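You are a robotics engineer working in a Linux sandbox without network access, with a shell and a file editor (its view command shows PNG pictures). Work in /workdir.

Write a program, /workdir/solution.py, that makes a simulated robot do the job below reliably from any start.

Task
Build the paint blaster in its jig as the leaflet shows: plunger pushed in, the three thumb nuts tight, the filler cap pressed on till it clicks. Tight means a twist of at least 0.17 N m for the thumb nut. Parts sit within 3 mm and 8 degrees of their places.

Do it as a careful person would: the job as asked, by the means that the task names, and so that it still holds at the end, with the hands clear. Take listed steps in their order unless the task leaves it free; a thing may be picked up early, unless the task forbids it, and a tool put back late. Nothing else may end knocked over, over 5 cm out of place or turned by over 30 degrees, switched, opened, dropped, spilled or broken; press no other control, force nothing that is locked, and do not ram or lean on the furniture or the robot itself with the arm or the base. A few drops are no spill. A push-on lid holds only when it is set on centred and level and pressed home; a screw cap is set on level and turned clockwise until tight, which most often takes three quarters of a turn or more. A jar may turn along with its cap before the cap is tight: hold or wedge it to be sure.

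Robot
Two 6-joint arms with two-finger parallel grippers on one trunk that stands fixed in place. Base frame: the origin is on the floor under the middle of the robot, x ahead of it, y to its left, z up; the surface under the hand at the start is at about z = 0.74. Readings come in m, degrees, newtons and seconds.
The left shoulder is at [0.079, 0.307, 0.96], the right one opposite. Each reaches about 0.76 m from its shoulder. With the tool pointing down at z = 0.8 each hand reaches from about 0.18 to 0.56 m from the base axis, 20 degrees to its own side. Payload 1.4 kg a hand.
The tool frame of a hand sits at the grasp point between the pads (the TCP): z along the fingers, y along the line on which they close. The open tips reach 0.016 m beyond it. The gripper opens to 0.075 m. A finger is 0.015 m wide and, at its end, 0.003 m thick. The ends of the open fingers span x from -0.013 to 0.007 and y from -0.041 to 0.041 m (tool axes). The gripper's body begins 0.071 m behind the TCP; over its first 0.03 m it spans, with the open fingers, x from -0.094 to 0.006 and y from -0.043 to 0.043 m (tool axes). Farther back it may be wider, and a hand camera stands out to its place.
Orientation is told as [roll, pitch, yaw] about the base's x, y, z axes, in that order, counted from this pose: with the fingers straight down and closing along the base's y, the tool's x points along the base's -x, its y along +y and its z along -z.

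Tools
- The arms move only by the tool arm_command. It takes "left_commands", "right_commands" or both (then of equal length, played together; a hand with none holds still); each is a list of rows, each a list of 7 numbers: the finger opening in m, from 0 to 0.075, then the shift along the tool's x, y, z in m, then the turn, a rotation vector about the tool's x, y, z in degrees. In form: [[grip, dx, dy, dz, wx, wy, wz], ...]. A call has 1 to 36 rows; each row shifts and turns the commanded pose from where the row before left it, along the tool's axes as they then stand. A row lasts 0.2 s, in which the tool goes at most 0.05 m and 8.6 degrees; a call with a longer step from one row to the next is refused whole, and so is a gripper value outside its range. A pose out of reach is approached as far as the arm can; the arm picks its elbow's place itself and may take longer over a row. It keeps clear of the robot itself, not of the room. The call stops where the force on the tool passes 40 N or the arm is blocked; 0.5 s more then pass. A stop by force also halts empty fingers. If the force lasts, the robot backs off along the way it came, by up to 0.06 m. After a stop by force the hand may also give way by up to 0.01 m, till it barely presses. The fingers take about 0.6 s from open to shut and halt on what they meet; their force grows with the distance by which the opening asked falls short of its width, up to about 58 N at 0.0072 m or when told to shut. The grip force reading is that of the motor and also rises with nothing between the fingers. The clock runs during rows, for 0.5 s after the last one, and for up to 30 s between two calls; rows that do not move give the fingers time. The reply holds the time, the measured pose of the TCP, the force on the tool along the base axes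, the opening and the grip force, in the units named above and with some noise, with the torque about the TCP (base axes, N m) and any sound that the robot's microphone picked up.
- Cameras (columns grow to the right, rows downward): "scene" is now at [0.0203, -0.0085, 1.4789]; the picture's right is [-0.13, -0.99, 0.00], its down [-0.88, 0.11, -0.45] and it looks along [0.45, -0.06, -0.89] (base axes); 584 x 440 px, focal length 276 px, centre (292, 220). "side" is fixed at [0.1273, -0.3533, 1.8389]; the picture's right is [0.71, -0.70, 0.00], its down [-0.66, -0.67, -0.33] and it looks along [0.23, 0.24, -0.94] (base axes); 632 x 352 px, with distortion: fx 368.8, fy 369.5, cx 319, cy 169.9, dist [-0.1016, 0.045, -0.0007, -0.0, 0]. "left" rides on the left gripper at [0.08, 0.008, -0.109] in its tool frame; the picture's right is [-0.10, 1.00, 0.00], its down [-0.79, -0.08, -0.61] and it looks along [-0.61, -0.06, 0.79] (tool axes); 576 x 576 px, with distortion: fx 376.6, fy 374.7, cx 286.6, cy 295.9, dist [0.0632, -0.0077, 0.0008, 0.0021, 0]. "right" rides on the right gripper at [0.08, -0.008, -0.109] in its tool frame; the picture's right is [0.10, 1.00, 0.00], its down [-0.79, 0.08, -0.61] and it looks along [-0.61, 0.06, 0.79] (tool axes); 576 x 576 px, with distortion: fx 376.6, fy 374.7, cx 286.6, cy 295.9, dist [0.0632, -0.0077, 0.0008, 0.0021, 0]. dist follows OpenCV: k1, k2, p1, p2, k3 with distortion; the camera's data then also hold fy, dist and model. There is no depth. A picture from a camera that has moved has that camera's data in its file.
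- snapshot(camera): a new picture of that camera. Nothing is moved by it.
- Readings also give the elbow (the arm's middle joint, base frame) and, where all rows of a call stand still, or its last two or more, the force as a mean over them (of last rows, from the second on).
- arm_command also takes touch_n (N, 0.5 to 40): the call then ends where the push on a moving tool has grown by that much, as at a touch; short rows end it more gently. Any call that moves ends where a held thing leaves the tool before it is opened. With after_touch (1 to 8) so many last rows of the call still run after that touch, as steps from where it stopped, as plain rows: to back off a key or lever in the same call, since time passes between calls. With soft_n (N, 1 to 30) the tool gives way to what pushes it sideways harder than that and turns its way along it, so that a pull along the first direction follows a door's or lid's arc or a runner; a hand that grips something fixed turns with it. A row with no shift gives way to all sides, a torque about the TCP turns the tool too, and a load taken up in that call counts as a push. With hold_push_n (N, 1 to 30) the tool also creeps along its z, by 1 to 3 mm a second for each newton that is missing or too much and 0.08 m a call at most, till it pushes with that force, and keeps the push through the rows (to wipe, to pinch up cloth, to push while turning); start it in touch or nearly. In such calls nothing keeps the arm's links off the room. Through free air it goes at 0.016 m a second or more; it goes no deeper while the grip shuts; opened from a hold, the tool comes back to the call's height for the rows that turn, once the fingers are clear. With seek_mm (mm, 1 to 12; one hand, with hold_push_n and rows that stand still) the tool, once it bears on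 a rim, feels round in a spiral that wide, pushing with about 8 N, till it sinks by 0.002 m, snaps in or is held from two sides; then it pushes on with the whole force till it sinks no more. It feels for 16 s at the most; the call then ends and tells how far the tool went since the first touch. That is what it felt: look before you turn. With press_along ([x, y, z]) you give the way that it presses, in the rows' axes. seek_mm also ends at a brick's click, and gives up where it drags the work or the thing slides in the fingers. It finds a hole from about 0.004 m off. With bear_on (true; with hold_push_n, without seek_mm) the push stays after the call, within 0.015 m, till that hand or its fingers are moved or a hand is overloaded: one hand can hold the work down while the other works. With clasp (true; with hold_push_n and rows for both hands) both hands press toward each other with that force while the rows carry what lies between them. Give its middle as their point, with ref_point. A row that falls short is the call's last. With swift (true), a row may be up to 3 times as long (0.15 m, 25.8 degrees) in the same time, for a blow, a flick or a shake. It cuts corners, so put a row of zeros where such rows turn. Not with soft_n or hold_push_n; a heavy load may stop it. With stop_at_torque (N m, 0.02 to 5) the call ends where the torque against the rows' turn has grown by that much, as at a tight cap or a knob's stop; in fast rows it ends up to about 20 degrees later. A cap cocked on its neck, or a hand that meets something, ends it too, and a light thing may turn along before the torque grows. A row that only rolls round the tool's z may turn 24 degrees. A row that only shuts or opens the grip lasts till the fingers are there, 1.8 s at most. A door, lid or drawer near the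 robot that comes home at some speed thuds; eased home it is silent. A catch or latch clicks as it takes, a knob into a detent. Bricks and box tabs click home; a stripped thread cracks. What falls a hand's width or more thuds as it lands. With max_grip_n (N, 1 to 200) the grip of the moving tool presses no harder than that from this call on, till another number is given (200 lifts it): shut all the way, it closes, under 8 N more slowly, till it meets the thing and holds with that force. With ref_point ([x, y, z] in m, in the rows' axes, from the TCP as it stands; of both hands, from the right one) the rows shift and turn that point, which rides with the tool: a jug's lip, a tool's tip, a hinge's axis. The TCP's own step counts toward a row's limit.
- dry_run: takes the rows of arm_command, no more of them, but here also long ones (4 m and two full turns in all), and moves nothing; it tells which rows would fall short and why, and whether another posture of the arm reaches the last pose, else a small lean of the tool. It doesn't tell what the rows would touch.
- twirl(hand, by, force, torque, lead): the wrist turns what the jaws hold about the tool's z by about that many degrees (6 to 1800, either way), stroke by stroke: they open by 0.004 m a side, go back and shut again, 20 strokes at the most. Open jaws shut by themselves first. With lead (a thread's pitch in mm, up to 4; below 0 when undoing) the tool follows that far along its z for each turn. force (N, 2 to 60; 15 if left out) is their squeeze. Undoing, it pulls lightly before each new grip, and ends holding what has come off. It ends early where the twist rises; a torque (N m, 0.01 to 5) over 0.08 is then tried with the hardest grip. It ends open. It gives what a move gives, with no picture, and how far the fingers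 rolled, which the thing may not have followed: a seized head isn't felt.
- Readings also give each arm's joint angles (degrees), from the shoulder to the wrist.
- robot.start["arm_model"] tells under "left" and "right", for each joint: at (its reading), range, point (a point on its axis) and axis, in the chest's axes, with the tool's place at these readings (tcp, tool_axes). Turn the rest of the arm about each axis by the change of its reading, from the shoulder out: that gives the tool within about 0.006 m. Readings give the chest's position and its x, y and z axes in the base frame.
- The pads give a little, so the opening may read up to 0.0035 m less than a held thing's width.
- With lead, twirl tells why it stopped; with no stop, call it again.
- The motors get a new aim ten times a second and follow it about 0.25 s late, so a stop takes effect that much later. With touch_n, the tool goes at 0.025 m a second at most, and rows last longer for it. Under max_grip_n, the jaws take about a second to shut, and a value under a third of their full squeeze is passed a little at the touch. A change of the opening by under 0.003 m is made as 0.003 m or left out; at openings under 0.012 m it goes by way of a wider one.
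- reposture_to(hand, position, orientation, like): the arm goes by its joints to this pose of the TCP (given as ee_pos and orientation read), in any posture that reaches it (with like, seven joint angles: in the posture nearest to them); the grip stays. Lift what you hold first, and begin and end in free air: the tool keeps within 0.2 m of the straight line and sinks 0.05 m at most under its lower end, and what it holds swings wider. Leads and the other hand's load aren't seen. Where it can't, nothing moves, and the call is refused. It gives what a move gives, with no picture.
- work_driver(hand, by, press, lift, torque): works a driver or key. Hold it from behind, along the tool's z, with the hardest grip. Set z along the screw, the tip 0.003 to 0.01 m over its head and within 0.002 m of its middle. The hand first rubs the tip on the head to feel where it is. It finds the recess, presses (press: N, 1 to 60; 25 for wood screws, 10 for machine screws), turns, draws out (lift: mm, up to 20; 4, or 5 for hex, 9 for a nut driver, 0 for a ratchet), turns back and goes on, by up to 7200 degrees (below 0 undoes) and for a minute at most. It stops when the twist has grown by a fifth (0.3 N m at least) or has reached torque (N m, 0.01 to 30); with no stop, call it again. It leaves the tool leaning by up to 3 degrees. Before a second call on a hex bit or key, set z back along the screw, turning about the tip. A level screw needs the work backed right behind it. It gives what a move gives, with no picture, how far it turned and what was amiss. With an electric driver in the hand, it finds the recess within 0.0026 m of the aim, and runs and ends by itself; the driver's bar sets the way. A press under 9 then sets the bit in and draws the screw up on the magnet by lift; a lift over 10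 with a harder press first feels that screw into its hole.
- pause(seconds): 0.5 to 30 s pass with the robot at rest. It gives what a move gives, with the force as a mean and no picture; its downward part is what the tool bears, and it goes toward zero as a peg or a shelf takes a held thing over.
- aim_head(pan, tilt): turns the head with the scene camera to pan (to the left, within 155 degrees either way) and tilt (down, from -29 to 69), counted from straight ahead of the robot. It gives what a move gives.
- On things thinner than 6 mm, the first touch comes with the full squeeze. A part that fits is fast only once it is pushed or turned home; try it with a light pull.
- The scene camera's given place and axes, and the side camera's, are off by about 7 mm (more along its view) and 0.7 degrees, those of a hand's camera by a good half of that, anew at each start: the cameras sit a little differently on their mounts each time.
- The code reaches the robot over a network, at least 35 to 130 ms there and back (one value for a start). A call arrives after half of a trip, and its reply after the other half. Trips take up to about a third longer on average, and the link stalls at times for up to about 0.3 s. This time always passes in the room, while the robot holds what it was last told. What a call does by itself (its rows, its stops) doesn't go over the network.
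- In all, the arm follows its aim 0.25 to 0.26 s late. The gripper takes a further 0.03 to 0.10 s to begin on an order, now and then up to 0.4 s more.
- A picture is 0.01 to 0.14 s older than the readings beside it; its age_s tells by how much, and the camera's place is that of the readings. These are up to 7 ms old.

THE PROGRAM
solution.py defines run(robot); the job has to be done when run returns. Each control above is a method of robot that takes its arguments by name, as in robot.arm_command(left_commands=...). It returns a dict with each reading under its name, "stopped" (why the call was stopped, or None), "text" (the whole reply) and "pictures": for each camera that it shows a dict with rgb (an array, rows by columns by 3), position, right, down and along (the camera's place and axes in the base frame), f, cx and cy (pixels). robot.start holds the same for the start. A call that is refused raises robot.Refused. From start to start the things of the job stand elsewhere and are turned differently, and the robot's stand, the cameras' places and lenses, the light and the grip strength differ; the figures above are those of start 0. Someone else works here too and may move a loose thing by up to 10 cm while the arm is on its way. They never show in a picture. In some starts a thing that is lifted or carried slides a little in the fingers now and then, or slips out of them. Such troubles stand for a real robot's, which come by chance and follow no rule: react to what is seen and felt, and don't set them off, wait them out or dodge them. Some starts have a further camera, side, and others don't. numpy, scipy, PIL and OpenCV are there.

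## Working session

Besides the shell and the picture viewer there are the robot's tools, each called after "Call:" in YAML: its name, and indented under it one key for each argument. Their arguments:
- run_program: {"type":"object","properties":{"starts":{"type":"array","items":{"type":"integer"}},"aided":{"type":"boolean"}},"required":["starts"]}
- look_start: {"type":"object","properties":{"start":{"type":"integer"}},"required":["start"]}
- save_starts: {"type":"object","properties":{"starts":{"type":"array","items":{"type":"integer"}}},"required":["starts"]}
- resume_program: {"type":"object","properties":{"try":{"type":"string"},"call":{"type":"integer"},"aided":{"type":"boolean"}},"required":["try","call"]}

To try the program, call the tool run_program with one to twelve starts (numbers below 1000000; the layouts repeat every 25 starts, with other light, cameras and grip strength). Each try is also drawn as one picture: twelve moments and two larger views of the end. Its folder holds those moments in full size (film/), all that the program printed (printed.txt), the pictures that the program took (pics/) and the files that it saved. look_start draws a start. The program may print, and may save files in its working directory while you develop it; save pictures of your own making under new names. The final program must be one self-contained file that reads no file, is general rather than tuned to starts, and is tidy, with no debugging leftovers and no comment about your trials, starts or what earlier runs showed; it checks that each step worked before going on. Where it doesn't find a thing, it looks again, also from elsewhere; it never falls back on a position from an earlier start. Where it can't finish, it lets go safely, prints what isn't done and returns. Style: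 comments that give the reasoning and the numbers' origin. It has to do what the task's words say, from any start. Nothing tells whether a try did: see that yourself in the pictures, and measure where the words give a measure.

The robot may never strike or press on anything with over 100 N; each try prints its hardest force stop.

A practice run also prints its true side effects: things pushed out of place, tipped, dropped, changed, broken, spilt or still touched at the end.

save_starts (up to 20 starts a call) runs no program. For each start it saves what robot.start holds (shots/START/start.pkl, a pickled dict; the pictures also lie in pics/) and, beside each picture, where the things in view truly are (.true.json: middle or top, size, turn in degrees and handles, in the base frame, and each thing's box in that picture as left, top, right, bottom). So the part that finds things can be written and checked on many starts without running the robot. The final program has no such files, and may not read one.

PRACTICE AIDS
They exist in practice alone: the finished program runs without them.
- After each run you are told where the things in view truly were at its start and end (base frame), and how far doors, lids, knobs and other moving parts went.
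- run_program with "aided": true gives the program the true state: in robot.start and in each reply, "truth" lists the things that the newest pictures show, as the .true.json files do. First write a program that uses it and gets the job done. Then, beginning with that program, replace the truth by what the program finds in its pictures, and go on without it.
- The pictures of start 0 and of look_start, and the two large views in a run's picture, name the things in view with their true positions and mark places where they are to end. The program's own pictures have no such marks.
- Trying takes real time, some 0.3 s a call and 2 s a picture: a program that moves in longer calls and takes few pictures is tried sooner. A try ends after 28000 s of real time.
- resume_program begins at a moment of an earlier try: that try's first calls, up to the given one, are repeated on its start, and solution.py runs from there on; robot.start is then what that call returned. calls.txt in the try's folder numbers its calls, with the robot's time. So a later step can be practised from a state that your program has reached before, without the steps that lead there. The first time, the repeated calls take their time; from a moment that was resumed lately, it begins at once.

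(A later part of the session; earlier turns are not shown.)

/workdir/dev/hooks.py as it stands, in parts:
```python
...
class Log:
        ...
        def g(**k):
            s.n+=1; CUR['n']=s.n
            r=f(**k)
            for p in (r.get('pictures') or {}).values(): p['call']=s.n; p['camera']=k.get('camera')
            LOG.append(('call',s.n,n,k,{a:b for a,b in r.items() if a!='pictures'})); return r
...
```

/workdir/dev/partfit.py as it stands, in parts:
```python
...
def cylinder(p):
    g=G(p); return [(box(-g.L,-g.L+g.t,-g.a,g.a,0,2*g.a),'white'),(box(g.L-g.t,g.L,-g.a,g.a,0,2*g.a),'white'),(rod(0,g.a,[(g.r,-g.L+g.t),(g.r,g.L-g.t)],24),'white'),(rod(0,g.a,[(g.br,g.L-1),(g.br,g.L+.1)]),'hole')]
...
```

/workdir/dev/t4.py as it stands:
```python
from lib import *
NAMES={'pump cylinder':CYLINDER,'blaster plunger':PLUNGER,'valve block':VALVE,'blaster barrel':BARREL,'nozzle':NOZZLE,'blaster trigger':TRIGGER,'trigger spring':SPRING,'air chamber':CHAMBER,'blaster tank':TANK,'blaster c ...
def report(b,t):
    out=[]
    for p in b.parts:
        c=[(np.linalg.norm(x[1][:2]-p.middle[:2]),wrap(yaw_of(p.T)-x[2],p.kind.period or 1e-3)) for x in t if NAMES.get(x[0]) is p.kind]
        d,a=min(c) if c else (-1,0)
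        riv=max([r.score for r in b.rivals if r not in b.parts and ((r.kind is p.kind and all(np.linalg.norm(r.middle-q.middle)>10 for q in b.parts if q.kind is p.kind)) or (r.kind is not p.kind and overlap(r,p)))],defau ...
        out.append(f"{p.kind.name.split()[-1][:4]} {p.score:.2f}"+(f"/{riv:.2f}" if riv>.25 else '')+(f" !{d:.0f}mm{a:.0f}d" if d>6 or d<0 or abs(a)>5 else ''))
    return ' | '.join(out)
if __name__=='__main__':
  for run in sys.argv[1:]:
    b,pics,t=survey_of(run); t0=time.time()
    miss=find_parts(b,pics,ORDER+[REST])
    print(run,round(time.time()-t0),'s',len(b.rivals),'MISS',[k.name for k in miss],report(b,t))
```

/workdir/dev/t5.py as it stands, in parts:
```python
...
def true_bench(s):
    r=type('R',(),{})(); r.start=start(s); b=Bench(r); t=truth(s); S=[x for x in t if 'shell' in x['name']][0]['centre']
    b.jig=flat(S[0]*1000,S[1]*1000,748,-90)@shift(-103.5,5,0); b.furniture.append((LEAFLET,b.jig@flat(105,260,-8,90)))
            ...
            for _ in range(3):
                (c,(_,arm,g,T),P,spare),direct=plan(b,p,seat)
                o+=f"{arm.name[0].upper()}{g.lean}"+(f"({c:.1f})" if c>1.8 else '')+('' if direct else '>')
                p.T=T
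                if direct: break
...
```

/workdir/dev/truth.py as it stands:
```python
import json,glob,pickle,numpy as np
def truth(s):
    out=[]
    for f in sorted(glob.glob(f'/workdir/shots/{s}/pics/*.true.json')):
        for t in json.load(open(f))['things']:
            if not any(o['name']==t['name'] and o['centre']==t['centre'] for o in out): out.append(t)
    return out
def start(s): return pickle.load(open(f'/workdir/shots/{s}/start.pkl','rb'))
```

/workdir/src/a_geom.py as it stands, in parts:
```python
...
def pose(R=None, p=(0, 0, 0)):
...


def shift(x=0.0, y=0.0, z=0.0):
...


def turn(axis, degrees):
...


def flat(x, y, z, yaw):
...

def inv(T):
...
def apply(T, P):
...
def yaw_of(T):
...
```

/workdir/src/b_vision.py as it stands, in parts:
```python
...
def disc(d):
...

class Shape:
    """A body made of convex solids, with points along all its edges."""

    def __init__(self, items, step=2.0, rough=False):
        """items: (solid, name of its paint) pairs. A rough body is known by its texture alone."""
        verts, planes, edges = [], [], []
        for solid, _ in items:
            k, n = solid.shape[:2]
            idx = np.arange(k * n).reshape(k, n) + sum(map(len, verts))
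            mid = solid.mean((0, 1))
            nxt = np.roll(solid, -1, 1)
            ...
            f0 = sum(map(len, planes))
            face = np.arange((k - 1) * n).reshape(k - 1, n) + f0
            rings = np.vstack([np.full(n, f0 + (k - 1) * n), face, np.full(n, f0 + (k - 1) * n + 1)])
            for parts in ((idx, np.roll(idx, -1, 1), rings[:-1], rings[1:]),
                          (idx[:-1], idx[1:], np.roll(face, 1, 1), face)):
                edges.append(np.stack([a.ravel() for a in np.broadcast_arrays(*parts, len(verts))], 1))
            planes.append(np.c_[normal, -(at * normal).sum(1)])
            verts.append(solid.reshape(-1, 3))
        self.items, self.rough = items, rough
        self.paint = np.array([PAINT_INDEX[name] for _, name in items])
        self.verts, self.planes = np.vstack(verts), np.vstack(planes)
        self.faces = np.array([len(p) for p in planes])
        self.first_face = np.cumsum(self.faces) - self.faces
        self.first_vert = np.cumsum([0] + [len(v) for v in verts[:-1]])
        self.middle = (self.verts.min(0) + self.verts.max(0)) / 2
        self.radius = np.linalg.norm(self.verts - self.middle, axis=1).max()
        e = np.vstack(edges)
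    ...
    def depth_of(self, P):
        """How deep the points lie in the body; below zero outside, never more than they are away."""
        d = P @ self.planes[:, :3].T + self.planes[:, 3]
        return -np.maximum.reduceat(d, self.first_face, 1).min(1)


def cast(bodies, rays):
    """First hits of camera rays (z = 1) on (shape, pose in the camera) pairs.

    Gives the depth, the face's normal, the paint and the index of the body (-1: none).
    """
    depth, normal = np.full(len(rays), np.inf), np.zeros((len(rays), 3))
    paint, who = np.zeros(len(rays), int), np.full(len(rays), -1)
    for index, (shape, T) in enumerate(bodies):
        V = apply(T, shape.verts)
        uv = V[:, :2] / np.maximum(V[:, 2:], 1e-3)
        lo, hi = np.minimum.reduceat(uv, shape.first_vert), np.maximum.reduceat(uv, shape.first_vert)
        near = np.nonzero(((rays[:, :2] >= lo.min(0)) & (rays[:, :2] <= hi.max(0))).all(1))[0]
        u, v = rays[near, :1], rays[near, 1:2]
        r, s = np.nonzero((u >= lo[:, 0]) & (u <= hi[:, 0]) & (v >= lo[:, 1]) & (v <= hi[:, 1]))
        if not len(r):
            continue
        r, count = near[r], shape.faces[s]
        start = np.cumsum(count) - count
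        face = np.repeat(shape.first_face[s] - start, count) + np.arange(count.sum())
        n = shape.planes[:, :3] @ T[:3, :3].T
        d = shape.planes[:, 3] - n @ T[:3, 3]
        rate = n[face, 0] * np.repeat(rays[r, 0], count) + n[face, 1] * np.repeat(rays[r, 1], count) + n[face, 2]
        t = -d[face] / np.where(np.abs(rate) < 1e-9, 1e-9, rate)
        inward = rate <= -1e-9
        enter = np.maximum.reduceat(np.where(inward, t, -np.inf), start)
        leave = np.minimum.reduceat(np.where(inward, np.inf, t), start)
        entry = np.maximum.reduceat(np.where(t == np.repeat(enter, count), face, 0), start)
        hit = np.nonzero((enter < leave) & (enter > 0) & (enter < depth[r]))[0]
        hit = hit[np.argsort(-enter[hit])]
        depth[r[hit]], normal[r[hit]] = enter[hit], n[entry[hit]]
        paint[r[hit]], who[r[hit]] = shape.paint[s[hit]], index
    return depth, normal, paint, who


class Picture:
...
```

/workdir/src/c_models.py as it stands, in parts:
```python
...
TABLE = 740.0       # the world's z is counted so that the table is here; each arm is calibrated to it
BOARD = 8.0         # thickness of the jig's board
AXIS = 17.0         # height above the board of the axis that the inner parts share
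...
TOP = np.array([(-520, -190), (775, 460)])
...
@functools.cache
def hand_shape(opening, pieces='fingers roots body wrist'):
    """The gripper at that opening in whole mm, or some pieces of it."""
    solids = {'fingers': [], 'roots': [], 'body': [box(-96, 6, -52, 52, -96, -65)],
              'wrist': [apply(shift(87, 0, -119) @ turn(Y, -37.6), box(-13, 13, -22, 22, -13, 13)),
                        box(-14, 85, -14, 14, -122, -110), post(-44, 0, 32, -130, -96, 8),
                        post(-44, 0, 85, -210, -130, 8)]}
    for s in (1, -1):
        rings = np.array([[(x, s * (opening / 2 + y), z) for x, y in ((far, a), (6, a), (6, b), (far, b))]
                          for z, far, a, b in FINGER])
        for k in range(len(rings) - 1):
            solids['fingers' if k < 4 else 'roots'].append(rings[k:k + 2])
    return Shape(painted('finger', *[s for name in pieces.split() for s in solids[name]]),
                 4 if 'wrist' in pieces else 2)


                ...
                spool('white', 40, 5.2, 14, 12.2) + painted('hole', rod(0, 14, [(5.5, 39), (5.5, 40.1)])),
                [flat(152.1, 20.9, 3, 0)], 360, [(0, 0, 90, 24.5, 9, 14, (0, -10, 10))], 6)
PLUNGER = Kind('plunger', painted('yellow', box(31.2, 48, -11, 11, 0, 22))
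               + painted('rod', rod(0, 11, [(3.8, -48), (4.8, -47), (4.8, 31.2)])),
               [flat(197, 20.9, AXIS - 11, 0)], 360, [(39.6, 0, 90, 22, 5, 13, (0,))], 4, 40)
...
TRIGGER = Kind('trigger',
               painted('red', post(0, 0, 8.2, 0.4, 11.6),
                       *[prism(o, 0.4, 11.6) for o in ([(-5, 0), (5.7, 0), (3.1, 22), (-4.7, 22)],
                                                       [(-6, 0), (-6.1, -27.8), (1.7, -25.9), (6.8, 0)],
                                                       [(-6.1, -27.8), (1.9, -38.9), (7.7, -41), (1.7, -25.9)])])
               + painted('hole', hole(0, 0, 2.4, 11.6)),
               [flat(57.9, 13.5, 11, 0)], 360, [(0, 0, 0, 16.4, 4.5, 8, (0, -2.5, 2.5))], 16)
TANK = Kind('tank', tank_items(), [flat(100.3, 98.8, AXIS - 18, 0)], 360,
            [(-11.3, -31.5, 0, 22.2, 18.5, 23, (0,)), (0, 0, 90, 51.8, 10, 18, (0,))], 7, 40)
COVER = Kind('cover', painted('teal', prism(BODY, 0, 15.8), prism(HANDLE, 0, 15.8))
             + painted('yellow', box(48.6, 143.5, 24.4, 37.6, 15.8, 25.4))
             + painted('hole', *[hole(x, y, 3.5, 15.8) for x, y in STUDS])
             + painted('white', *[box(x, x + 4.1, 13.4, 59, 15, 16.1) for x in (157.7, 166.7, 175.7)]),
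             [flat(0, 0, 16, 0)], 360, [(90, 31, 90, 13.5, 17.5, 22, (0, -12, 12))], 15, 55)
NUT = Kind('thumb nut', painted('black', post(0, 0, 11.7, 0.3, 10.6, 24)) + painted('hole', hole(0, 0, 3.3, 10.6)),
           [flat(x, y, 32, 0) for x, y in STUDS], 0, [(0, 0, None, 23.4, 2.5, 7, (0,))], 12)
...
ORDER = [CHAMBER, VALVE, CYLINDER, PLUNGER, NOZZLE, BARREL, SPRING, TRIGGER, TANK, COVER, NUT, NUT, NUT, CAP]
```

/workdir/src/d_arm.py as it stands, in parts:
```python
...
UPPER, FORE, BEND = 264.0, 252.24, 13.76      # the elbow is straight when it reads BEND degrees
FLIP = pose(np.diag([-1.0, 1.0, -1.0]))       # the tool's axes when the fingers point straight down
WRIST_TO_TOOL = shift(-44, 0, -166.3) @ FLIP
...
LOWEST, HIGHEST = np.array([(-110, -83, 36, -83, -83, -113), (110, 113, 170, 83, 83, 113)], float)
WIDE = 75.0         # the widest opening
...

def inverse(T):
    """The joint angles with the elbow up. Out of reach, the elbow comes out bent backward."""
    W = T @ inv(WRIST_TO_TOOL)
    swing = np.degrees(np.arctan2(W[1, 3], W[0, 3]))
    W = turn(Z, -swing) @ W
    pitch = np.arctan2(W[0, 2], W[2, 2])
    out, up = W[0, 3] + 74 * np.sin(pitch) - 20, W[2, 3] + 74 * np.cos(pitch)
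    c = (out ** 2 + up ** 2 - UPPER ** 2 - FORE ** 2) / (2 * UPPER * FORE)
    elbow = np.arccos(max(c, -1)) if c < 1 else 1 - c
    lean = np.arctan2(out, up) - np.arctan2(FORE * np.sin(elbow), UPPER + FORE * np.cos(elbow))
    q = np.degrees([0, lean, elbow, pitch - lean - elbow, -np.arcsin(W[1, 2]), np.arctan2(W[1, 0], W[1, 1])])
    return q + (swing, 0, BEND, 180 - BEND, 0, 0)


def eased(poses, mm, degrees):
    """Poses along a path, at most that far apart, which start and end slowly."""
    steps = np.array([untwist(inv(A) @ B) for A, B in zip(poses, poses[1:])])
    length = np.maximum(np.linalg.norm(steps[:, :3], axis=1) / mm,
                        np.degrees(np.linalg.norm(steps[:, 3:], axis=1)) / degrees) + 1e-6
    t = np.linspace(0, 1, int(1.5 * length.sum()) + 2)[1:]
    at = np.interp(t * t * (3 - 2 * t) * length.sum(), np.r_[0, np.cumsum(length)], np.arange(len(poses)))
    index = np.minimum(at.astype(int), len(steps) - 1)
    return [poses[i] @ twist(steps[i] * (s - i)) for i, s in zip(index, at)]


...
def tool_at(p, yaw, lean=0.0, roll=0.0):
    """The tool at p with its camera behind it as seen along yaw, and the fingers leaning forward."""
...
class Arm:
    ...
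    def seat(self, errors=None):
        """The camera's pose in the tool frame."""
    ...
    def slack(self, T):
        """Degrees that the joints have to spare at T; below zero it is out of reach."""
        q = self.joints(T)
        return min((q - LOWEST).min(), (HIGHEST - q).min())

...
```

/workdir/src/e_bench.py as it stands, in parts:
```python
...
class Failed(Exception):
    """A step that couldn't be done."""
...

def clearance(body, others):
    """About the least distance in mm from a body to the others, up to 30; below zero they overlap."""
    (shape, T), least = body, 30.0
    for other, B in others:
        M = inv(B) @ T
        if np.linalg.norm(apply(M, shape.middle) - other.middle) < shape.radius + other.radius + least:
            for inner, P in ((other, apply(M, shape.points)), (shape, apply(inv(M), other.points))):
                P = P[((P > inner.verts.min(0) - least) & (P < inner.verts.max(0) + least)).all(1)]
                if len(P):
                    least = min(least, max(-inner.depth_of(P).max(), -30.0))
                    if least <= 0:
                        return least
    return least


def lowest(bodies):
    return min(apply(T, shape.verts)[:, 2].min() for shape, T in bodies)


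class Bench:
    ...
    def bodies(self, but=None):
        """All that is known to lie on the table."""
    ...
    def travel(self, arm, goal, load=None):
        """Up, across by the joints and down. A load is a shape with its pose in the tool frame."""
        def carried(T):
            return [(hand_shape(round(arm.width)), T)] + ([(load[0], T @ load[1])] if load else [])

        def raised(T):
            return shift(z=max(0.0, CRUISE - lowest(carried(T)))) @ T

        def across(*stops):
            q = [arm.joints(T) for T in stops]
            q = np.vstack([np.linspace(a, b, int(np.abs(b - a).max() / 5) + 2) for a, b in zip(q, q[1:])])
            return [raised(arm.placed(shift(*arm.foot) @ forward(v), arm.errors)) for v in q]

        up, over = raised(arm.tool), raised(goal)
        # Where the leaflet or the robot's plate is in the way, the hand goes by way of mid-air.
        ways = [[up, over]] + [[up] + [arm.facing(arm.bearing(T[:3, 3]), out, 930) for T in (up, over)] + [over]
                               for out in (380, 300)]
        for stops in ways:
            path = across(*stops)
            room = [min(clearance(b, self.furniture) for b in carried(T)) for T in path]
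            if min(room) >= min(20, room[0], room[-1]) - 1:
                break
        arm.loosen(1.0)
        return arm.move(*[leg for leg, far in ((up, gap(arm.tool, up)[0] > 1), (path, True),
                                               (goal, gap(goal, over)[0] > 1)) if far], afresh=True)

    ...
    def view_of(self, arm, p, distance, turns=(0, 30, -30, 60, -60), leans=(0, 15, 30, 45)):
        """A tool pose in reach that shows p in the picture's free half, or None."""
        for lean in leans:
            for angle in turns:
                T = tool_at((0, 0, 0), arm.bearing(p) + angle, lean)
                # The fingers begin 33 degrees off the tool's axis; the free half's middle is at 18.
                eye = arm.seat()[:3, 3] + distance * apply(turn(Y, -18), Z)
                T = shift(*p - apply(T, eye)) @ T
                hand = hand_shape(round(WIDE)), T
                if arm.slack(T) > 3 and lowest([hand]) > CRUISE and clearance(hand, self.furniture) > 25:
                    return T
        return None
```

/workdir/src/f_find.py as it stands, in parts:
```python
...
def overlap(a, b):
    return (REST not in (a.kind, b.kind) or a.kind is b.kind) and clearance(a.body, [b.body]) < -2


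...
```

View /workdir/tmp/leaf1.png

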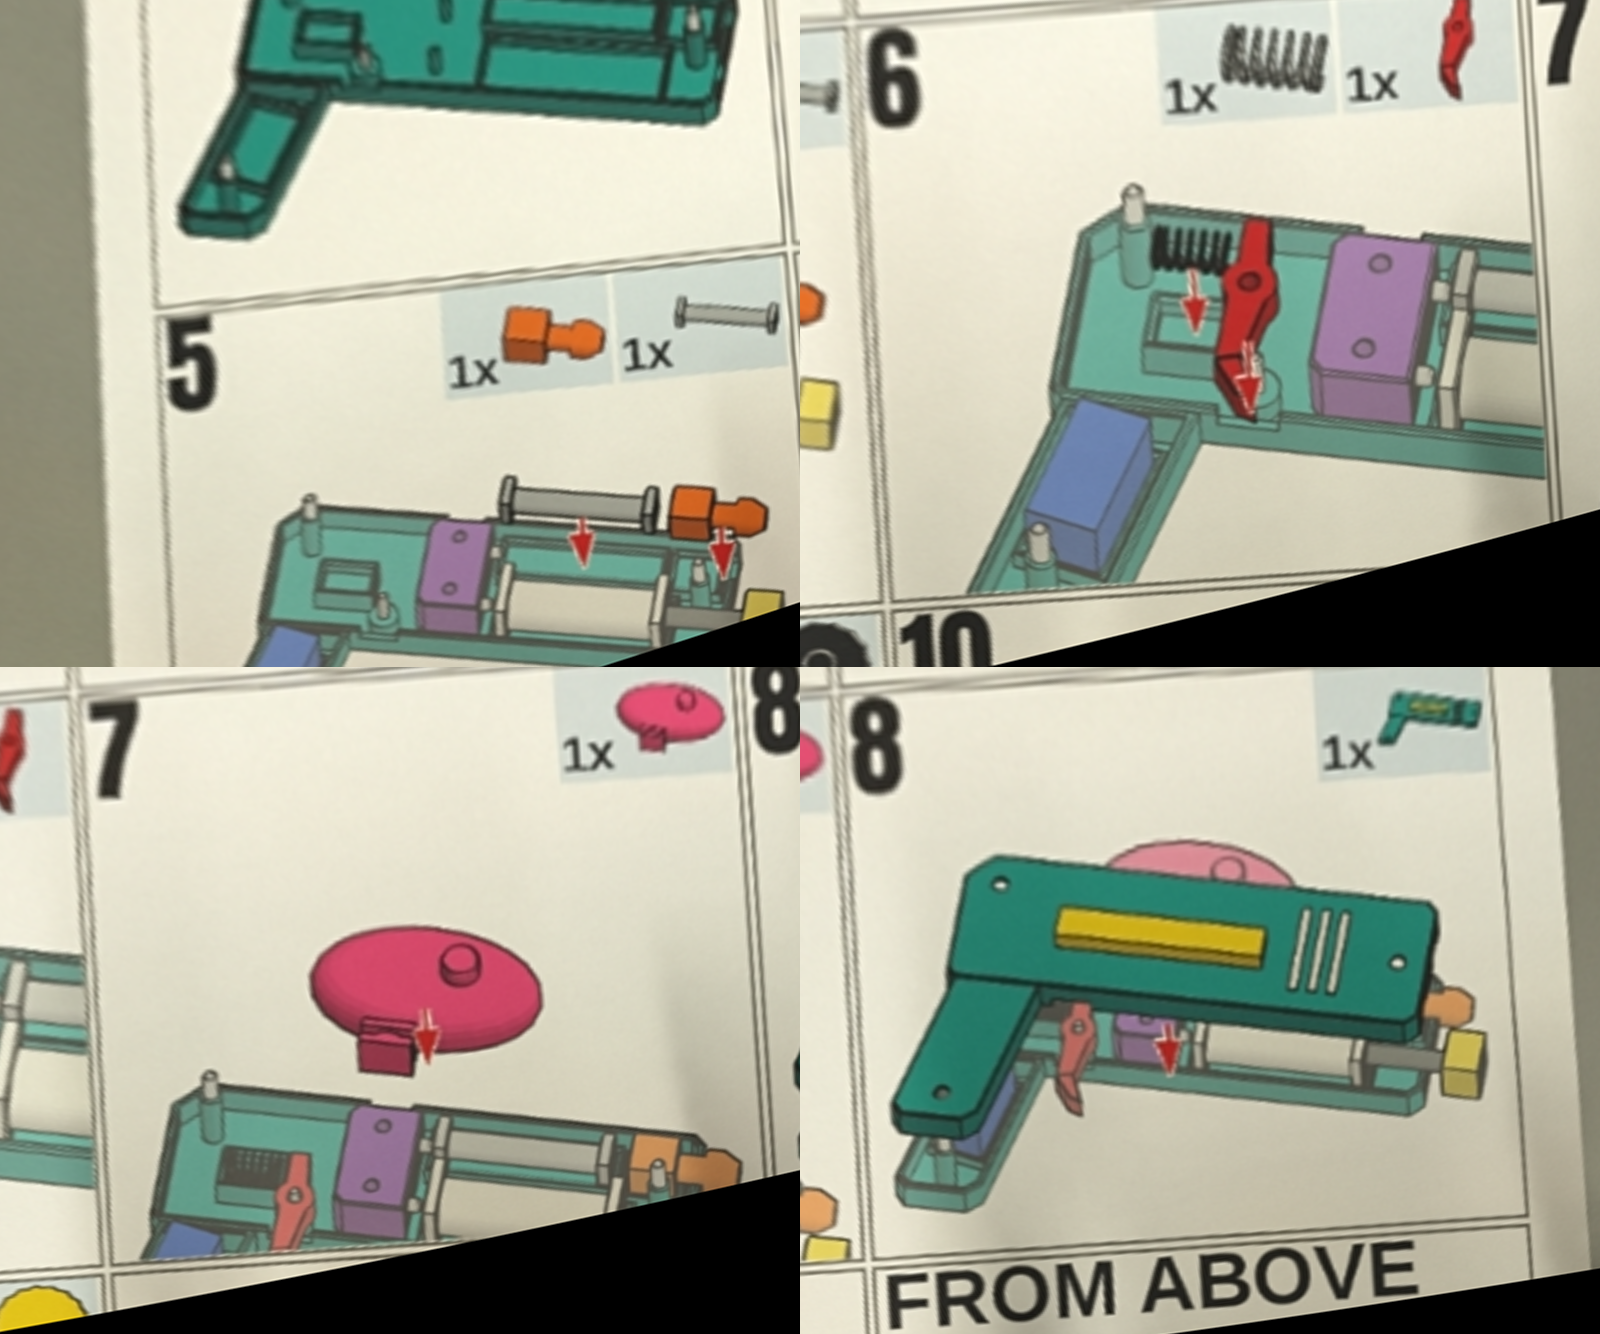

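View /workdir/tmp/leaf2.png

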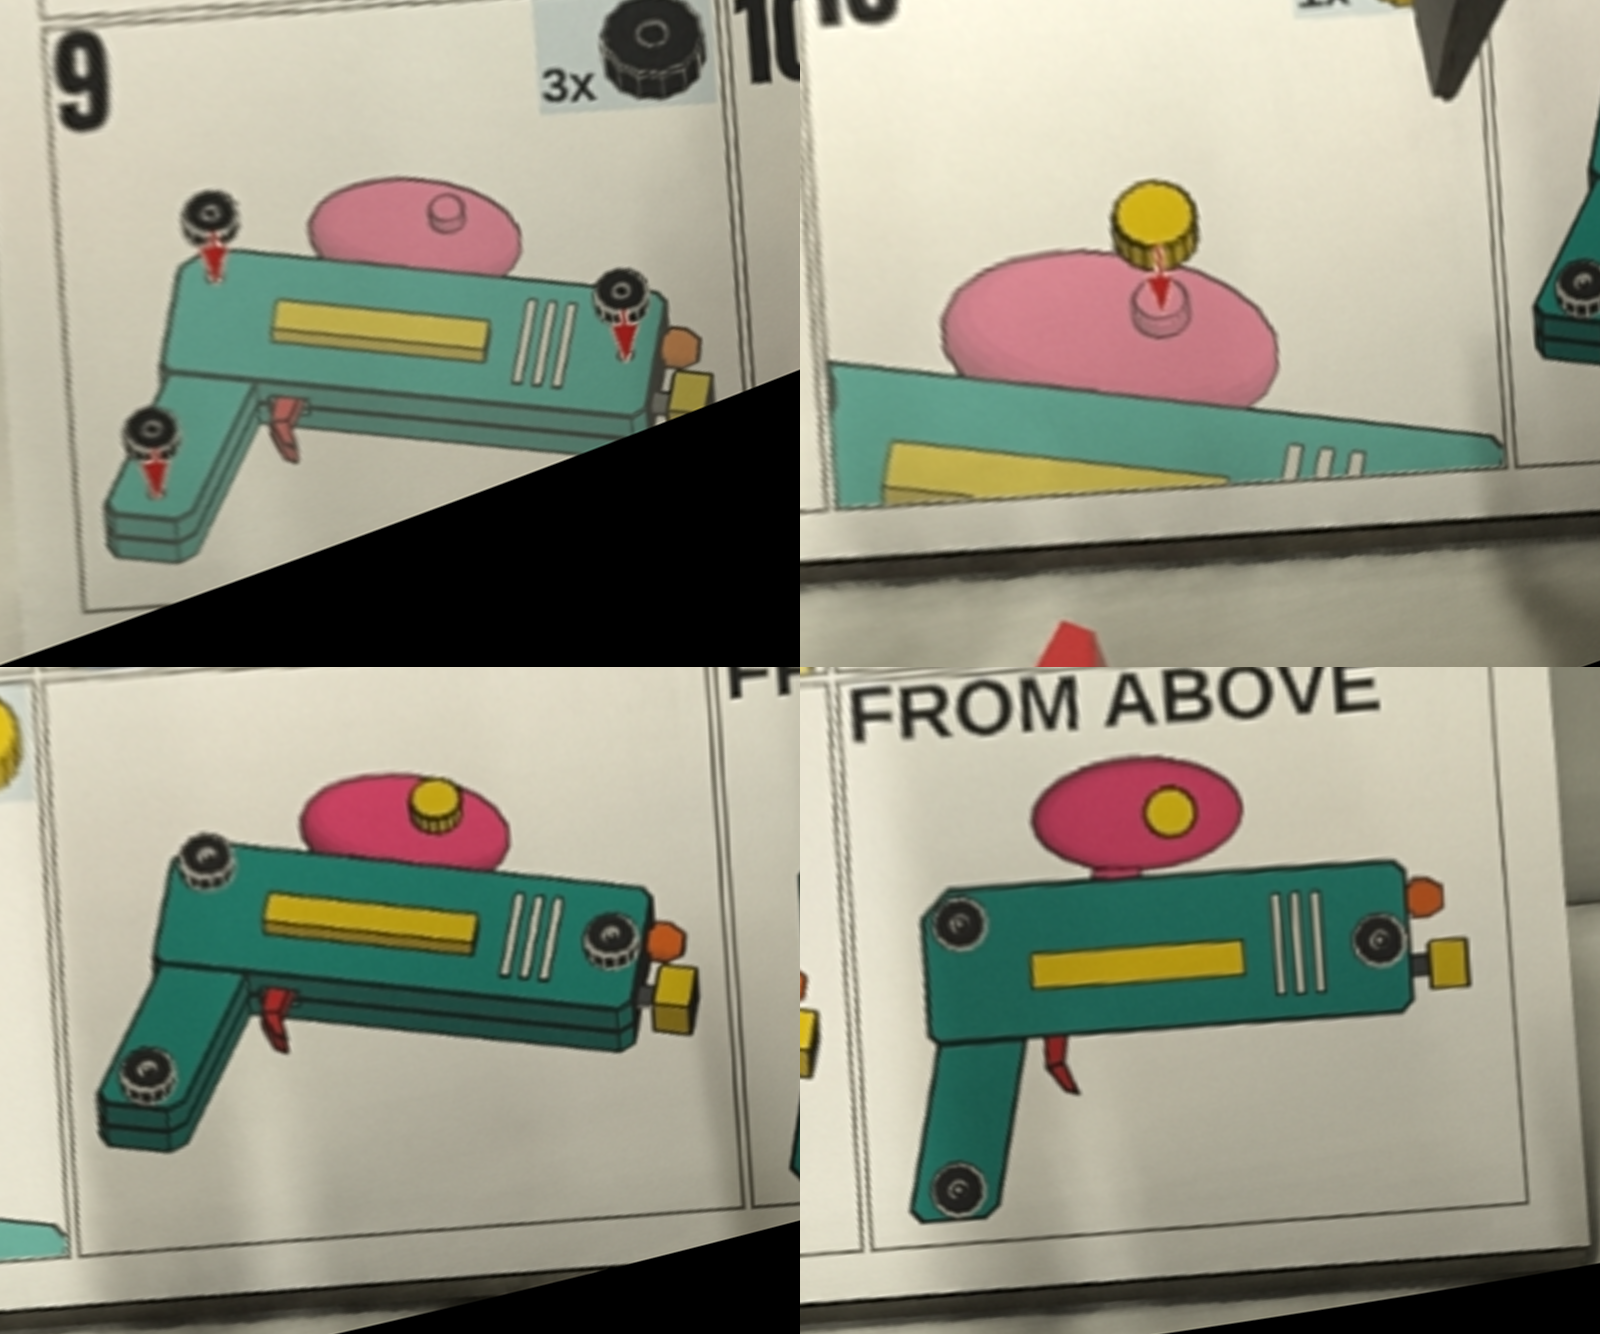

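```bash
cd /workdir; python - <<'E'
import re
def sub(f,a,b,n=1):
    s=open(f).read(); assert s.count(a)>=1,(f,a); open(f,'w').write(s.replace(a,b,n))
# roofs and skin
sub('src/b_vision.py','''class Shape:
    """A body made of convex solids, with points along all its edges."""
''','''# The clearances in mm that are told apart; below zero, bodies overlap.
MARGINS = (-2, 0, 1, 2, 3, 4, 6, 9, 13, 18, 25)


class Shape:
    """A body made of convex solids, with points along all its edges."""
''')
sub('src/b_vision.py',"self.items, self.rough = items, rough","self.items, self.rough, self.cell = items, rough, step / 2.5")
sub('src/b_vision.py','''        return -np.maximum.reduceat(d, self.first_face, 1).min(1)
''','''        return -np.maximum.reduceat(d, self.first_face, 1).min(1)

    @functools.cached_property
    def skin(self):
        """Points all over the surface, about a twelfth of each solid's size apart."""
        out = []
        for solid, _ in self.items:
            apart = max(1.5, np.ptp(solid, axis=(0, 1)).max() / 12)
            ends = [np.broadcast_to(ring.mean(0), solid[:1].shape) for ring in (solid[0], solid[-1])]
            P = np.concatenate([ends[0], solid, ends[1]])
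            for P_axis in range(2):
                P = np.concatenate([np.linspace(a, b, int(np.abs(b - a).max() / apart) + 1, endpoint=False)
                                    for a, b in zip(P, P[1:] if P_axis == 0 else np.roll(P, -1, 0))]).swapaxes(0, 1)
            P = P.reshape(-1, 3)
            out.append(P[np.unique(np.round(P / apart * 1.5), axis=0, return_index=True)[1]])
        return np.vstack(out + [self.verts])

    @functools.cached_property
    def roofs(self):
        """A map of the body's height, grown by each of the margins, and the place of its first cell."""
        corner = self.verts.min(0)[:2] - MARGINS[-1] - 2 * self.cell
        size = np.ceil((self.verts.max(0)[:2] + MARGINS[-1] + 2 * self.cell - corner) / self.cell).astype(int)
        grid = corner + self.cell * (np.indices(size).reshape(2, -1).T + 0.5)
        # Seen from 100 m above, the rays are as good as parallel.
        depth = cast([(self, pose(np.diag([1, -1, -1]), (0, 0, 1e5)))], np.c_[grid * (1e-5, -1e-5), np.ones(len(grid))])[0]
        roof = np.maximum(1e5 - depth, -1e3).reshape(size).astype(np.float32)
        return np.dstack([(cv2.dilate if m > 0 else cv2.erode)(roof, disc(2 * round(abs(m) / self.cell))) + m
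                          for m in MARGINS]), corner

    def room(self, P):
        """The largest margin that the points keep from the body as they come down on it from above."""
        roofs, corner = self.roofs
        i, j = np.clip((P[:, :2] - corner) / self.cell, 0, np.array(roofs.shape[:2]) - 1).astype(int).T
        near = roofs[i, j, -1] > P[:, 2]
        free = (roofs[i[near], j[near]] < P[near, 2:]).all(0).sum()
        return MARGINS[free - 1] if free else -5
''')
s=open('src/e_bench.py').read()
a=s.index('def clearance'); b=s.index('def lowest')
s=s[:a]+'''def clearance(body, others):
    """About the least distance in mm from a body to the others as it is lowered to its pose."""
    shape, T = body
    middle = apply(T, shape.middle)
    return min([other.room(apply(inv(B) @ T, shape.skin)) for other, B in others
                if np.linalg.norm((apply(B, other.middle) - middle)[:2]) < shape.radius + other.radius + MARGINS[-1]],
               default=MARGINS[-1])


'''+s[b:]
s=s.replace("clearance(hand, self.furniture) > 25","clearance(hand, self.furniture) >= 25").replace("min(room) >= min(20, room[0], room[-1]) - 1","min(room) >= min(18, room[0], room[-1])")
open('src/e_bench.py','w').write(s)
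s=open('src/d_arm.py').read()
a=s.index('def inverse'); b=s.index('def eased')
s=s[:a]+'''def inverse(T):
    """The joint angles for one pose or many, elbow up. Out of reach, the elbow comes out bent backward."""
    x, y, z = np.moveaxis(T @ inv(WRIST_TO_TOOL), (-2, -1), (0, 1))[:3]
    swing = np.arctan2(y[3], x[3])
    x, y = x * np.cos(swing) + y * np.sin(swing), y * np.cos(swing) - x * np.sin(swing)
    pitch = np.arctan2(x[2], z[2])
    out, up = x[3] + 74 * np.sin(pitch) - 20, z[3] + 74 * np.cos(pitch)
    c = (out ** 2 + up ** 2 - UPPER ** 2 - FORE ** 2) / (2 * UPPER * FORE)
    elbow = np.arccos(np.clip(c, -1, 1)) + np.minimum(1 - c, 0)
    lean = np.arctan2(out, up) - np.arctan2(FORE * np.sin(elbow), UPPER + FORE * np.cos(elbow))
    q = np.stack([swing, lean, elbow, pitch - lean - elbow, -np.arcsin(y[2]), np.arctan2(y[0], y[1])], -1)
    return np.degrees(q) + (0, 0, BEND, 180 - BEND, 0, 0)


'''+s[b:]
s=s.replace("return min((q - LOWEST).min(), (HIGHEST - q).min())","return np.minimum(q - LOWEST, HIGHEST - q).min(-1)")
open('src/d_arm.py','w').write(s)
sub('src/b_vision.py','''            for P_axis in range(2):
                P = np.concatenate([np.linspace(a, b, int(np.abs(b - a).max() / apart) + 1, endpoint=False)
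                                    for a, b in zip(P, P[1:] if P_axis == 0 else np.roll(P, -1, 0))]).swapaxes(0, 1)
''','''            # First from ring to ring, then round each ring.
            for closed in (False, True):
                P = np.concatenate([np.linspace(a, b, int(np.abs(b - a).max() / apart) + 1, endpoint=False)
                                    for a, b in zip(P, np.roll(P, -1, 0) if closed else P[1:])]).swapaxes(0, 1)
''')
E
cat > src/g_plan.py <<'E'
# ---------------------------------------------------------------------------------------------
# Planning grasps. Pointing down, a hand reaches only 490 mm from its foot, and parts lie up to
# 700 away; so the fingers may lean about the line on which they close, which leaves the pads flat.
# ---------------------------------------------------------------------------------------------
LEANS = (0, 10, 20, 28, 35, 41, 46, -12, -24)
# The plunger is lowered into the muzzle's notch with its tip 5 mm short of the cylinder.
STROKE = 48.0
STROKE_TURN = 50.0


class Grasp:
    """A way to hold a part: T is the tool's pose in the part's frame."""

    def __init__(self, kind, grip, yaw, lean, along):
        x, y, _, self.width, tips, bear, _ = grip
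        self.kind, self.lean = kind, lean
        T = tool_at((0, 0, 0), 0, lean)
        pad = apply(T, [(u, 0, z) for z in np.arange(16, -9, -1.0)
                        for u in np.arange(6, np.interp(-z, (-16, 8), (-4.9, -26.7)), -1.0)])
        bearing = pad[pad[:, 2] - pad[:, 2].min() < 2 * (bear - tips)]
        self.T = flat(x, y, tips, yaw) @ shift(along - bearing[:, 0].mean(), 0, -pad[:, 2].min()) @ T
        self.cost = (lean / 32) ** 2 + abs(along) / 40 + 0.3 * kind.grips.index(grip) + 0.2 * (lean < 0)

    def hand(self, T, spare):
        """The hand on a part at T, opened by `spare` mm more than the part is wide."""
        return hand_shape(round(min(self.width + spare, WIDE))), T @ self.T


@functools.cache
def grasps_of(kind):
    """The grasps in which the open fingers touch no other piece of the part, nor the camera the table."""
    grasps = [Grasp(kind, grip, yaw, lean, along) for grip in kind.grips for lean in LEANS for along in grip[6]
              for yaw in ([0] if grip[2] is None else [grip[2] - 90, grip[2] + 90])]
    return [g for g in grasps if clearance(g.hand(np.eye(4), 6), [(kind.shape, np.eye(4))]) >= 1
            and lowest([(hand_shape(0, 'body wrist'), g.T)]) > 10]


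def strain(arm, T):
    """A cost for working at each of the poses and 60 mm above it; infinite out of reach."""
    slack = np.minimum(arm.slack(T), arm.slack(shift(z=60) @ T))
    return np.where(slack < 0, np.inf, 1.5 * np.maximum(0.0, 1 - slack / 14) ** 2)


def room_for(bench, hand, part):
    # The leaflet and the robot's plate are known less well than the parts.
    return min(clearance(hand, bench.bodies(but=part)), clearance(hand, bench.furniture) - 9)


class Hold:
    """An arm with a grasp on a part at T, and how much wider than the part the fingers may open there."""

    def __init__(self, arm, grasp, T, spare, cost):
        self.arm, self.grasp, self.T, self.spare, self.cost = arm, grasp, T, spare, cost


def stations(kind):
    """The poses that a part passes in the jig, seen from its seat; it is lowered to the first."""
    if kind is PLUNGER:
        return np.array([shift(STROKE), np.eye(4)])
    if kind is NUT:
        return np.array([turn(Z, a * STROKE_TURN) for a in (0, -0.5, 0.5)])
    return np.eye(4)[None]


def holds(bench, part, T, seated=False, among=None):
    """The cheapest hold on the part at T for each pair of arm and grasp that has one."""
    kind, found = part.kind, {}
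    path = stations(kind) if seated else np.eye(4)[None]
    turned = np.array([T @ turn(Z, a) for a in range(0, 360, kind.period or 15)])
    for arm, grasp in [(a, g) for a in bench.arms for g in grasps_of(kind)] if among is None else among:
        costs, best = strain(arm, turned[:, None] @ path @ grasp.T).max(1), np.inf
        for k in np.argsort(costs):
            # In the jig the fingers only have to let go; on the table they need room for error.
            for extra, spare, need in [(0, 5, 0)] if seated else [(0, 22, 4), (0.3, 14, 3), (0.7, 9, 1)]:
                if costs[k] + extra < best:
                    room = min(room_for(bench, grasp.hand(S, spare), part) for S in turned[k] @ path)
                    cost = costs[k] + extra + max(0, 3 - room) / 4
                    if room >= need and cost < best:
                        best, found[arm, grasp] = cost, Hold(arm, grasp, turned[k], spare, cost)
    return found


def free_spots(bench, part):
    """Places on the table with room round them."""
    spots = apply(bench.jig, [(x, y, -BOARD) for x in range(-400, 621, 20) for y in range(-150, 231, 20)])
    edge = (apply(inv(bench.jig), spots)[:, :2] - TOP[0]).min(1)
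    room = np.min([-shape.depth_of(apply(inv(T), spots + (0, 0, 4)))
                   for shape, T in bench.bodies(but=part) + bench.furniture[1:]] + [edge + 10], axis=0)
    return spots[room > 0.6 * part.kind.shape.radius + 22]


def staging(bench, part, takings, seatings):
    """The cheapest way to lay the part down where it can be taken for its seat: (cost, taking, laying)."""
    kind, plans = part.kind, []
    level = inv(flat(*part.middle[:2], TABLE, yaw_of(part.T))) @ part.T
    turns = np.array([turn(Z, a) for a in range(0, 360, 20)])
    spots = np.array([shift(*spot) for spot in free_spots(bench, part)]).reshape(-1, 1, 4, 4)
    places = spots @ turns @ level
    way = np.linalg.norm(spots[..., :3, 3] - part.middle, axis=-1) / 1500
    ends = sorted(seatings.values(), key=lambda h: h.cost + h.grasp.cost)[:4]
    for first in sorted(takings.values(), key=lambda h: h.cost + h.grasp.cost)[:4]:
        lay = strain(first.arm, places @ inv(part.T) @ first.T @ first.grasp.T) + way
        for end in ends:
            retake = strain(end.arm, places @ end.grasp.T)
            costs = lay + (retake if kind.period else retake.min(1, keepdims=True))
            costs = costs + first.cost + first.grasp.cost / 2 + end.cost + end.grasp.cost
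            plans += [(costs.flat[k], first, end, places.reshape(-1, 4, 4)[k]) for k in np.argsort(costs, None)[:60]]
    best = None
    for cost, first, end, T in sorted(plans, key=lambda p: p[0]):
        if cost > (best[0] - 0.1 if best else 1e6):
            break
        laid = T @ inv(part.T) @ first.T
        if (clearance((kind.shape, T), bench.bodies(but=part)) >= 13
                and room_for(bench, first.grasp.hand(laid, 14), part) >= 4):
            for then in holds(bench, part, T, among=[(end.arm, end.grasp)]).values():
                if best is None or cost + then.cost < best[0]:
                    best = cost + then.cost, first, Hold(first.arm, first.grasp, laid, 14, 0)
    return best


def plan(bench, part, seat):
    """The next taking of the part, where it is set down, and whether that is its seat."""
    seatings = holds(bench, part, seat, seated=True)
    if not seatings:
        raise Failed(f'no hand can set the {part.kind.name} in its place')
    takings = holds(bench, part, part.T)
    plans = [(takings[key].cost + end.cost + end.grasp.cost, takings[key], end)
             for key, end in seatings.items() if key in takings]
    direct = min(plans, key=lambda p: p[0], default=(np.inf,))
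    # Laying a part down and taking it again is worth about as much as a lean of 35 degrees.
    if direct[0] > min(h.cost + h.grasp.cost for h in seatings.values()) + 1.2:
        staged = staging(bench, part, takings, seatings)
        if staged and staged[0] + 1.0 < direct[0]:
            return *staged[1:], False
    if not plans:
        raise Failed(f'the {part.kind.name} is out of reach')
    return *direct[1:], True
E
python - <<'E'
def sub(f,a,b,n=1):
    s=open(f).read(); assert s.count(a)>=1,(f,a); open(f,'w').write(s.replace(a,b,n))
sub('/workdir/src/c_models.py','''[flat(100.3, 98.8, AXIS - 18, 0)], 360,
            [(-11.3, -31.5, 0, 22.2, 18.5, 23, (0,)), (0, 0, 90, 51.8, 10, 18, (0,))], 7, 40)''','''[flat(100.3, 98.8, 0, 0)], 360,
            [(9, 0, 90, 51, 16.5, 18.5, (0, -4, 4, -8, 8))], 8, 40)''')
sub('/workdir/dev/t5.py','''                (c,(_,arm,g,T),P,spare),direct=plan(b,p,seat)
                o+=f"{arm.name[0].upper()}{g.lean}"+(f"({c:.1f})" if c>1.8 else '')+('' if direct else '>')
                p.T=T''','''                h,e,direct=plan(b,p,seat); c=h.cost+e.cost
                o+=f"{h.arm.name[0].upper()}{h.grasp.lean}"+(f"({c:.1f})" if c>1.3 else '')+('' if direct else '>')
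                p.T=e.T''')
E
cd dev; time python t5.py "range(25)" 2>&1 | cut -c1-230
```

```text
0 8 cha:R28 blo:R10 cyl:FAIL no hand plu:FAIL the plu noz:R0 bar:R0 spr:R41 tri:R41>R10 tan:L10>R20 cov:L28 nut:R20 nut:R0 nut:R0 cap:R20
1 7 cha:R0 blo:R10 cyl:FAIL no hand plu:FAIL the plu noz:R-24>R0 bar:R0 spr:L10 tri:FAIL the tri tan:L10>R28 cov:FAIL the cov nut:R10 nut:R0 nut:R0 cap:R10
2 5 cha:R20 blo:R28 cyl:FAIL no hand plu:FAIL the plu noz:R10 bar:R20 spr:L20 tri:R20 tan:FAIL no hand cov:FAIL the cov nut:L20 nut:R10 nut:L20 cap:R35
3 5 cha:R0>L0 blo:R28>L10 cyl:FAIL no hand plu:FAIL the plu noz:L28 bar:R0>L28 spr:L10 tri:FAIL the tri tan:FAIL the tan cov:L10 nut:L10 nut:L20 nut:L28 cap:L28
4 6 cha:R20 blo:R0>L10 cyl:FAIL no hand plu:L41 noz:R35>R10 bar:R10 spr:L35>L10 tri:FAIL the tri tan:L35 cov:L10 nut:R35 nut:R0 nut:R20 cap:R28
5 14 cha:R10 blo:R10 cyl:FAIL no hand plu:L35 noz:R-24>R0 bar:R0 spr:L28 tri:R41>R10 tan:L20 cov:L0 nut:R28 nut:R20 nut:R10 cap:R20
6 7 cha:R35 blo:R20 cyl:FAIL no hand plu:FAIL the plu noz:R0 bar:R0 spr:L35>L10 tri:R10 tan:FAIL the tan cov:L0>L20 nut:L10 nut:R0 nut:R10 cap:R20
7 7 cha:R28 blo:R46>R10 cyl:FAIL no hand plu:FAIL the plu noz:R0>R0 bar:R0 spr:L10 tri:R0>R10 tan:L20>R35 cov:L0>L20 nut:R28 nut:R28 nut:R10 cap:R20
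8 6 cha:R28 blo:R20 cyl:FAIL no hand plu:L10>R20 noz:R10 bar:R10 spr:L46 tri:R20 tan:L35>L35 cov:L10 nut:L10 nut:R0 nut:R20 cap:R28
9 12 cha:R0 blo:R10 cyl:FAIL no hand plu:L46(1.7)>R-12 noz:R0>R0 bar:R0 spr:L10 tri:FAIL the tri tan:L35 cov:L20 nut:R10 nut:R0 nut:R0 cap:R-24
10 22 cha:R28 blo:R20 cyl:FAIL no hand plu:FAIL the plu noz:R0>R0 bar:R0>L0 spr:L10 tri:R0>L10 tan:FAIL the tan cov:L0 nut:L28 nut:L-24>R0 nut:R20 cap:R28
11 6 cha:R20 blo:R20 cyl:FAIL no hand plu:L41(3.5) noz:R10 bar:FAIL the bar spr:L35 tri:R0>L0 tan:FAIL the tan cov:L10 nut:L20 nut:R0 nut:R20 cap:R28
12 7 cha:R10>L0 blo:R0>L10 cyl:FAIL no hand plu:FAIL the plu noz:L28 bar:R0>L28 spr:FAIL the spr tri:FAIL the tri tan:FAIL the tan cov:L10 nut:R0>L10 nut:L28 nut:R0>L0 cap:FAIL the fil
13 15 cha:L-12 blo:R28 cyl:FAIL no hand plu:L20 noz:R0 bar:FAIL the bar spr:L10 tri:R20 tan:L20>L10 cov:L0>L0 nut:L28 nut:R0 nut:L10 cap:L28
14 4 cha:L20 blo:R10>L20 cyl:FAIL no hand plu:FAIL the plu noz:R20 bar:R35 spr:FAIL the spr tri:FAIL the tri tan:FAIL no hand cov:L28 nut:L20 nut:R20 nut:R28 cap:R35
15 29 cha:R10 blo:R10 cyl:FAIL no hand plu:L28>R10 noz:R0>R0 bar:R0 spr:L10 tri:R20 tan:FAIL the tan cov:L0>L0 nut:R28 nut:L-24>R0 nut:R-24>R10 cap:R35
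16 5 cha:R20 blo:R46>R20 cyl:FAIL no hand plu:FAIL the plu noz:R41>R10 bar:R46(1.4) spr:L20 tri:R20 tan:FAIL no hand cov:L35 nut:R35 nut:R10 nut:R20 cap:R35
17 6 cha:R28 blo:L0 cyl:FAIL no hand plu:FAIL the plu noz:R0>R10 bar:R41 spr:L10 tri:L35>L0 tan:FAIL the tan cov:L0 nut:L0 nut:R10 nut:R28 cap:R35
18 5 cha:R20 blo:R20 cyl:FAIL no hand plu:FAIL the plu noz:R10 bar:R41 spr:L41 tri:R20 tan:FAIL no hand cov:L35(1.3) nut:L20 nut:R10 nut:R20 cap:R35
19 7 cha:L28 blo:L35 cyl:FAIL no hand plu:FAIL the plu noz:R20 bar:R0>L10 spr:L10 tri:L0 tan:L10(1.7) cov:L0 nut:L0 nut:R20 nut:R0>L0 cap:L28
20 6 cha:R0>L0 blo:R0>L10 cyl:FAIL no hand plu:FAIL the plu noz:R0>L20 bar:R35 spr:L10 tri:R35>L0 tan:L10(2.0) cov:L-12 nut:L35 nut:R20 nut:L35 cap:L28
21 7 cha:L10 blo:R28 cyl:FAIL no hand plu:L0>R28 noz:R0>R10 bar:R20 spr:L28>L10 tri:FAIL the tri tan:L35 cov:L0 nut:L0 nut:R35 nut:L28 cap:R35
22 6 cha:R41>L0 blo:R0>L10 cyl:FAIL no hand plu:L41>R20 noz:FAIL the noz bar:R10>L28 spr:L10 tri:L0>L0 tan:FAIL the tan cov:L0 nut:L28 nut:R28 nut:L20 cap:R0>L28
23 7 cha:R28 blo:R28>R10 cyl:FAIL no hand plu:FAIL the plu noz:R10>R0 bar:R10 spr:L10 tri:R0>R10 tan:FAIL the tan cov:L0>L20 nut:R28 nut:R0 nut:R10 cap:R28
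24 6 cha:R10 blo:R10 cyl:FAIL no hand plu:FAIL the plu noz:R0 bar:R0 spr:L28(1.9) tri:L10 tan:FAIL the tan cov:L0>L20 nut:L10 nut:R0 nut:R10 cap:R20
real	3m35.028s
user	3m46.237s
sys	0m0.414s
```

```bash
cd /workdir; python - <<'E'
def sub(f,a,b,n=1):
    s=open(f).read(); assert s.count(a)>=1,(f,a); open(f,'w').write(s.replace(a,b,n))
sub('src/c_models.py',"[(0, 0, 90, 24.5, 9, 14, (0, -10, 10))]","[(0, 0, 90, 24.4, 11, 14, (0, -10, 10, -20, 20))]")
sub('src/g_plan.py',"[(0, 5, 0)] if seated","[(0, 4, 0)] if seated")
sub('src/f_find.py',"clearance(a.body, [b.body]) < -2","min(clearance(a.body, [b.body]), clearance(b.body, [a.body])) < -2")
E
cd dev; python - <<'E'
from t5 import *
for k in dict.fromkeys(ORDER):
    G=grasps_of(k); print(k.name,len(G),len(k.shape.skin),sorted({(round(yaw_of(g.T@FLIP)),g.lean) for g in G}) if k in(TANK,TRIGGER,PLUNGER) else '')
print(len(hand_shape(30).skin))
for s,k in ((1,COVER),(2,COVER),(1,PLUNGER),(2,PLUNGER),(7,PLUNGER),(10,PLUNGER),(1,TRIGGER),(3,TRIGGER)):
    b=true_bench(s); p=next(p for p in b.parts if p.kind is k)
    print(s,k.name,p.T[:3,3],round(yaw_of(p.T)),[ (round(np.linalg.norm((p.middle-a.foot)[:2])),round(a.bearing(p.middle))) for a in b.arms],[(a.name[0],g.lean,room_for(b,g.hand(p.T,9),p)) for a in b.arms for g in grasps_of(k) if strain(a,p.T@g.T)<9][:8])
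E
```

```text
air chamber 72 689 
valve block 34 863 
pump cylinder 82 1670 
plunger 18 1125 [(0, -24), (0, -12), (0, 0), (0, 10), (0, 20), (0, 28), (0, 35), (0, 41), (0, 46), (180, -24), (180, -12), (180, 0), (180, 10), (180, 20), (180, 28), (180, 35), (180, 41), (180, 46)]
nozzle 72 2117 
barrel 54 1167 
spring 36 585 
trigger 54 2027 [(-90, -24), (-90, -12), (-90, 0), (-90, 10), (-90, 20), (-90, 28), (-90, 35), (-90, 41), (-90, 46), (90, -24), (90, -12), (90, 0), (90, 10), (90, 20), (90, 28), (90, 35), (90, 41), (90, 46)]
tank 33 2973 [(0, -24), (0, -12), (0, 0), (0, 10), (0, 20), (0, 28), (0, 35), (0, 41), (0, 46), (180, 10), (180, 20), (180, 28), (180, 35), (180, 41), (180, 46)]
cover 54 1268 
thumb nut 9 818 
filler cap 9 713 
5803
1 cover [299.81  92.43 740.  ] 91 [(264, -23), (552, 64)] [('l', 0, 4), ('l', 0, 9), ('l', 0, 9), ('l', 0, 4), ('l', 0, 9), ('l', 10, 9), ('l', 10, 9), ('l', 10, 9)]
2 cover [424.15 401.72 740.  ] -103 [(336, 0), (690, 61)] [('l', 0, 16), ('l', 0, 16), ('l', 0, 16), ('l', 0, 16), ('l', 0, 16), ('l', 0, 16), ('l', 10, 16), ('l', 10, 16)]
1 plunger [512. 405. 740.] -14 [(464, 13), (837, 57)] [('l', 10, 16), ('l', 20, 16), ('l', 28, 16), ('l', 35, 16), ('l', 41, 16), ('l', 46, 16)]
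2 plunger [594. 433. 740.] -95 [(550, 14), (907, 54)] [('l', 41, 13), ('l', 46, 9), ('l', -24, 16)]
7 plunger [737. 169. 740.] 164 [(690, -11), (824, 35)] [('l', 41, -14), ('l', 46, -14)]
10 plunger [630. 321. 740.] -54 [(570, 2), (843, 47)] [('l', 41, -8), ('l', 46, -9)]
1 trigger [ 617.33 -302.54  740.  ] -14 [(826, -48), (555, -1)] []
3 trigger [ 552.04 -133.66  740.  ] -161 [(648, -41), (520, 20)] []
```

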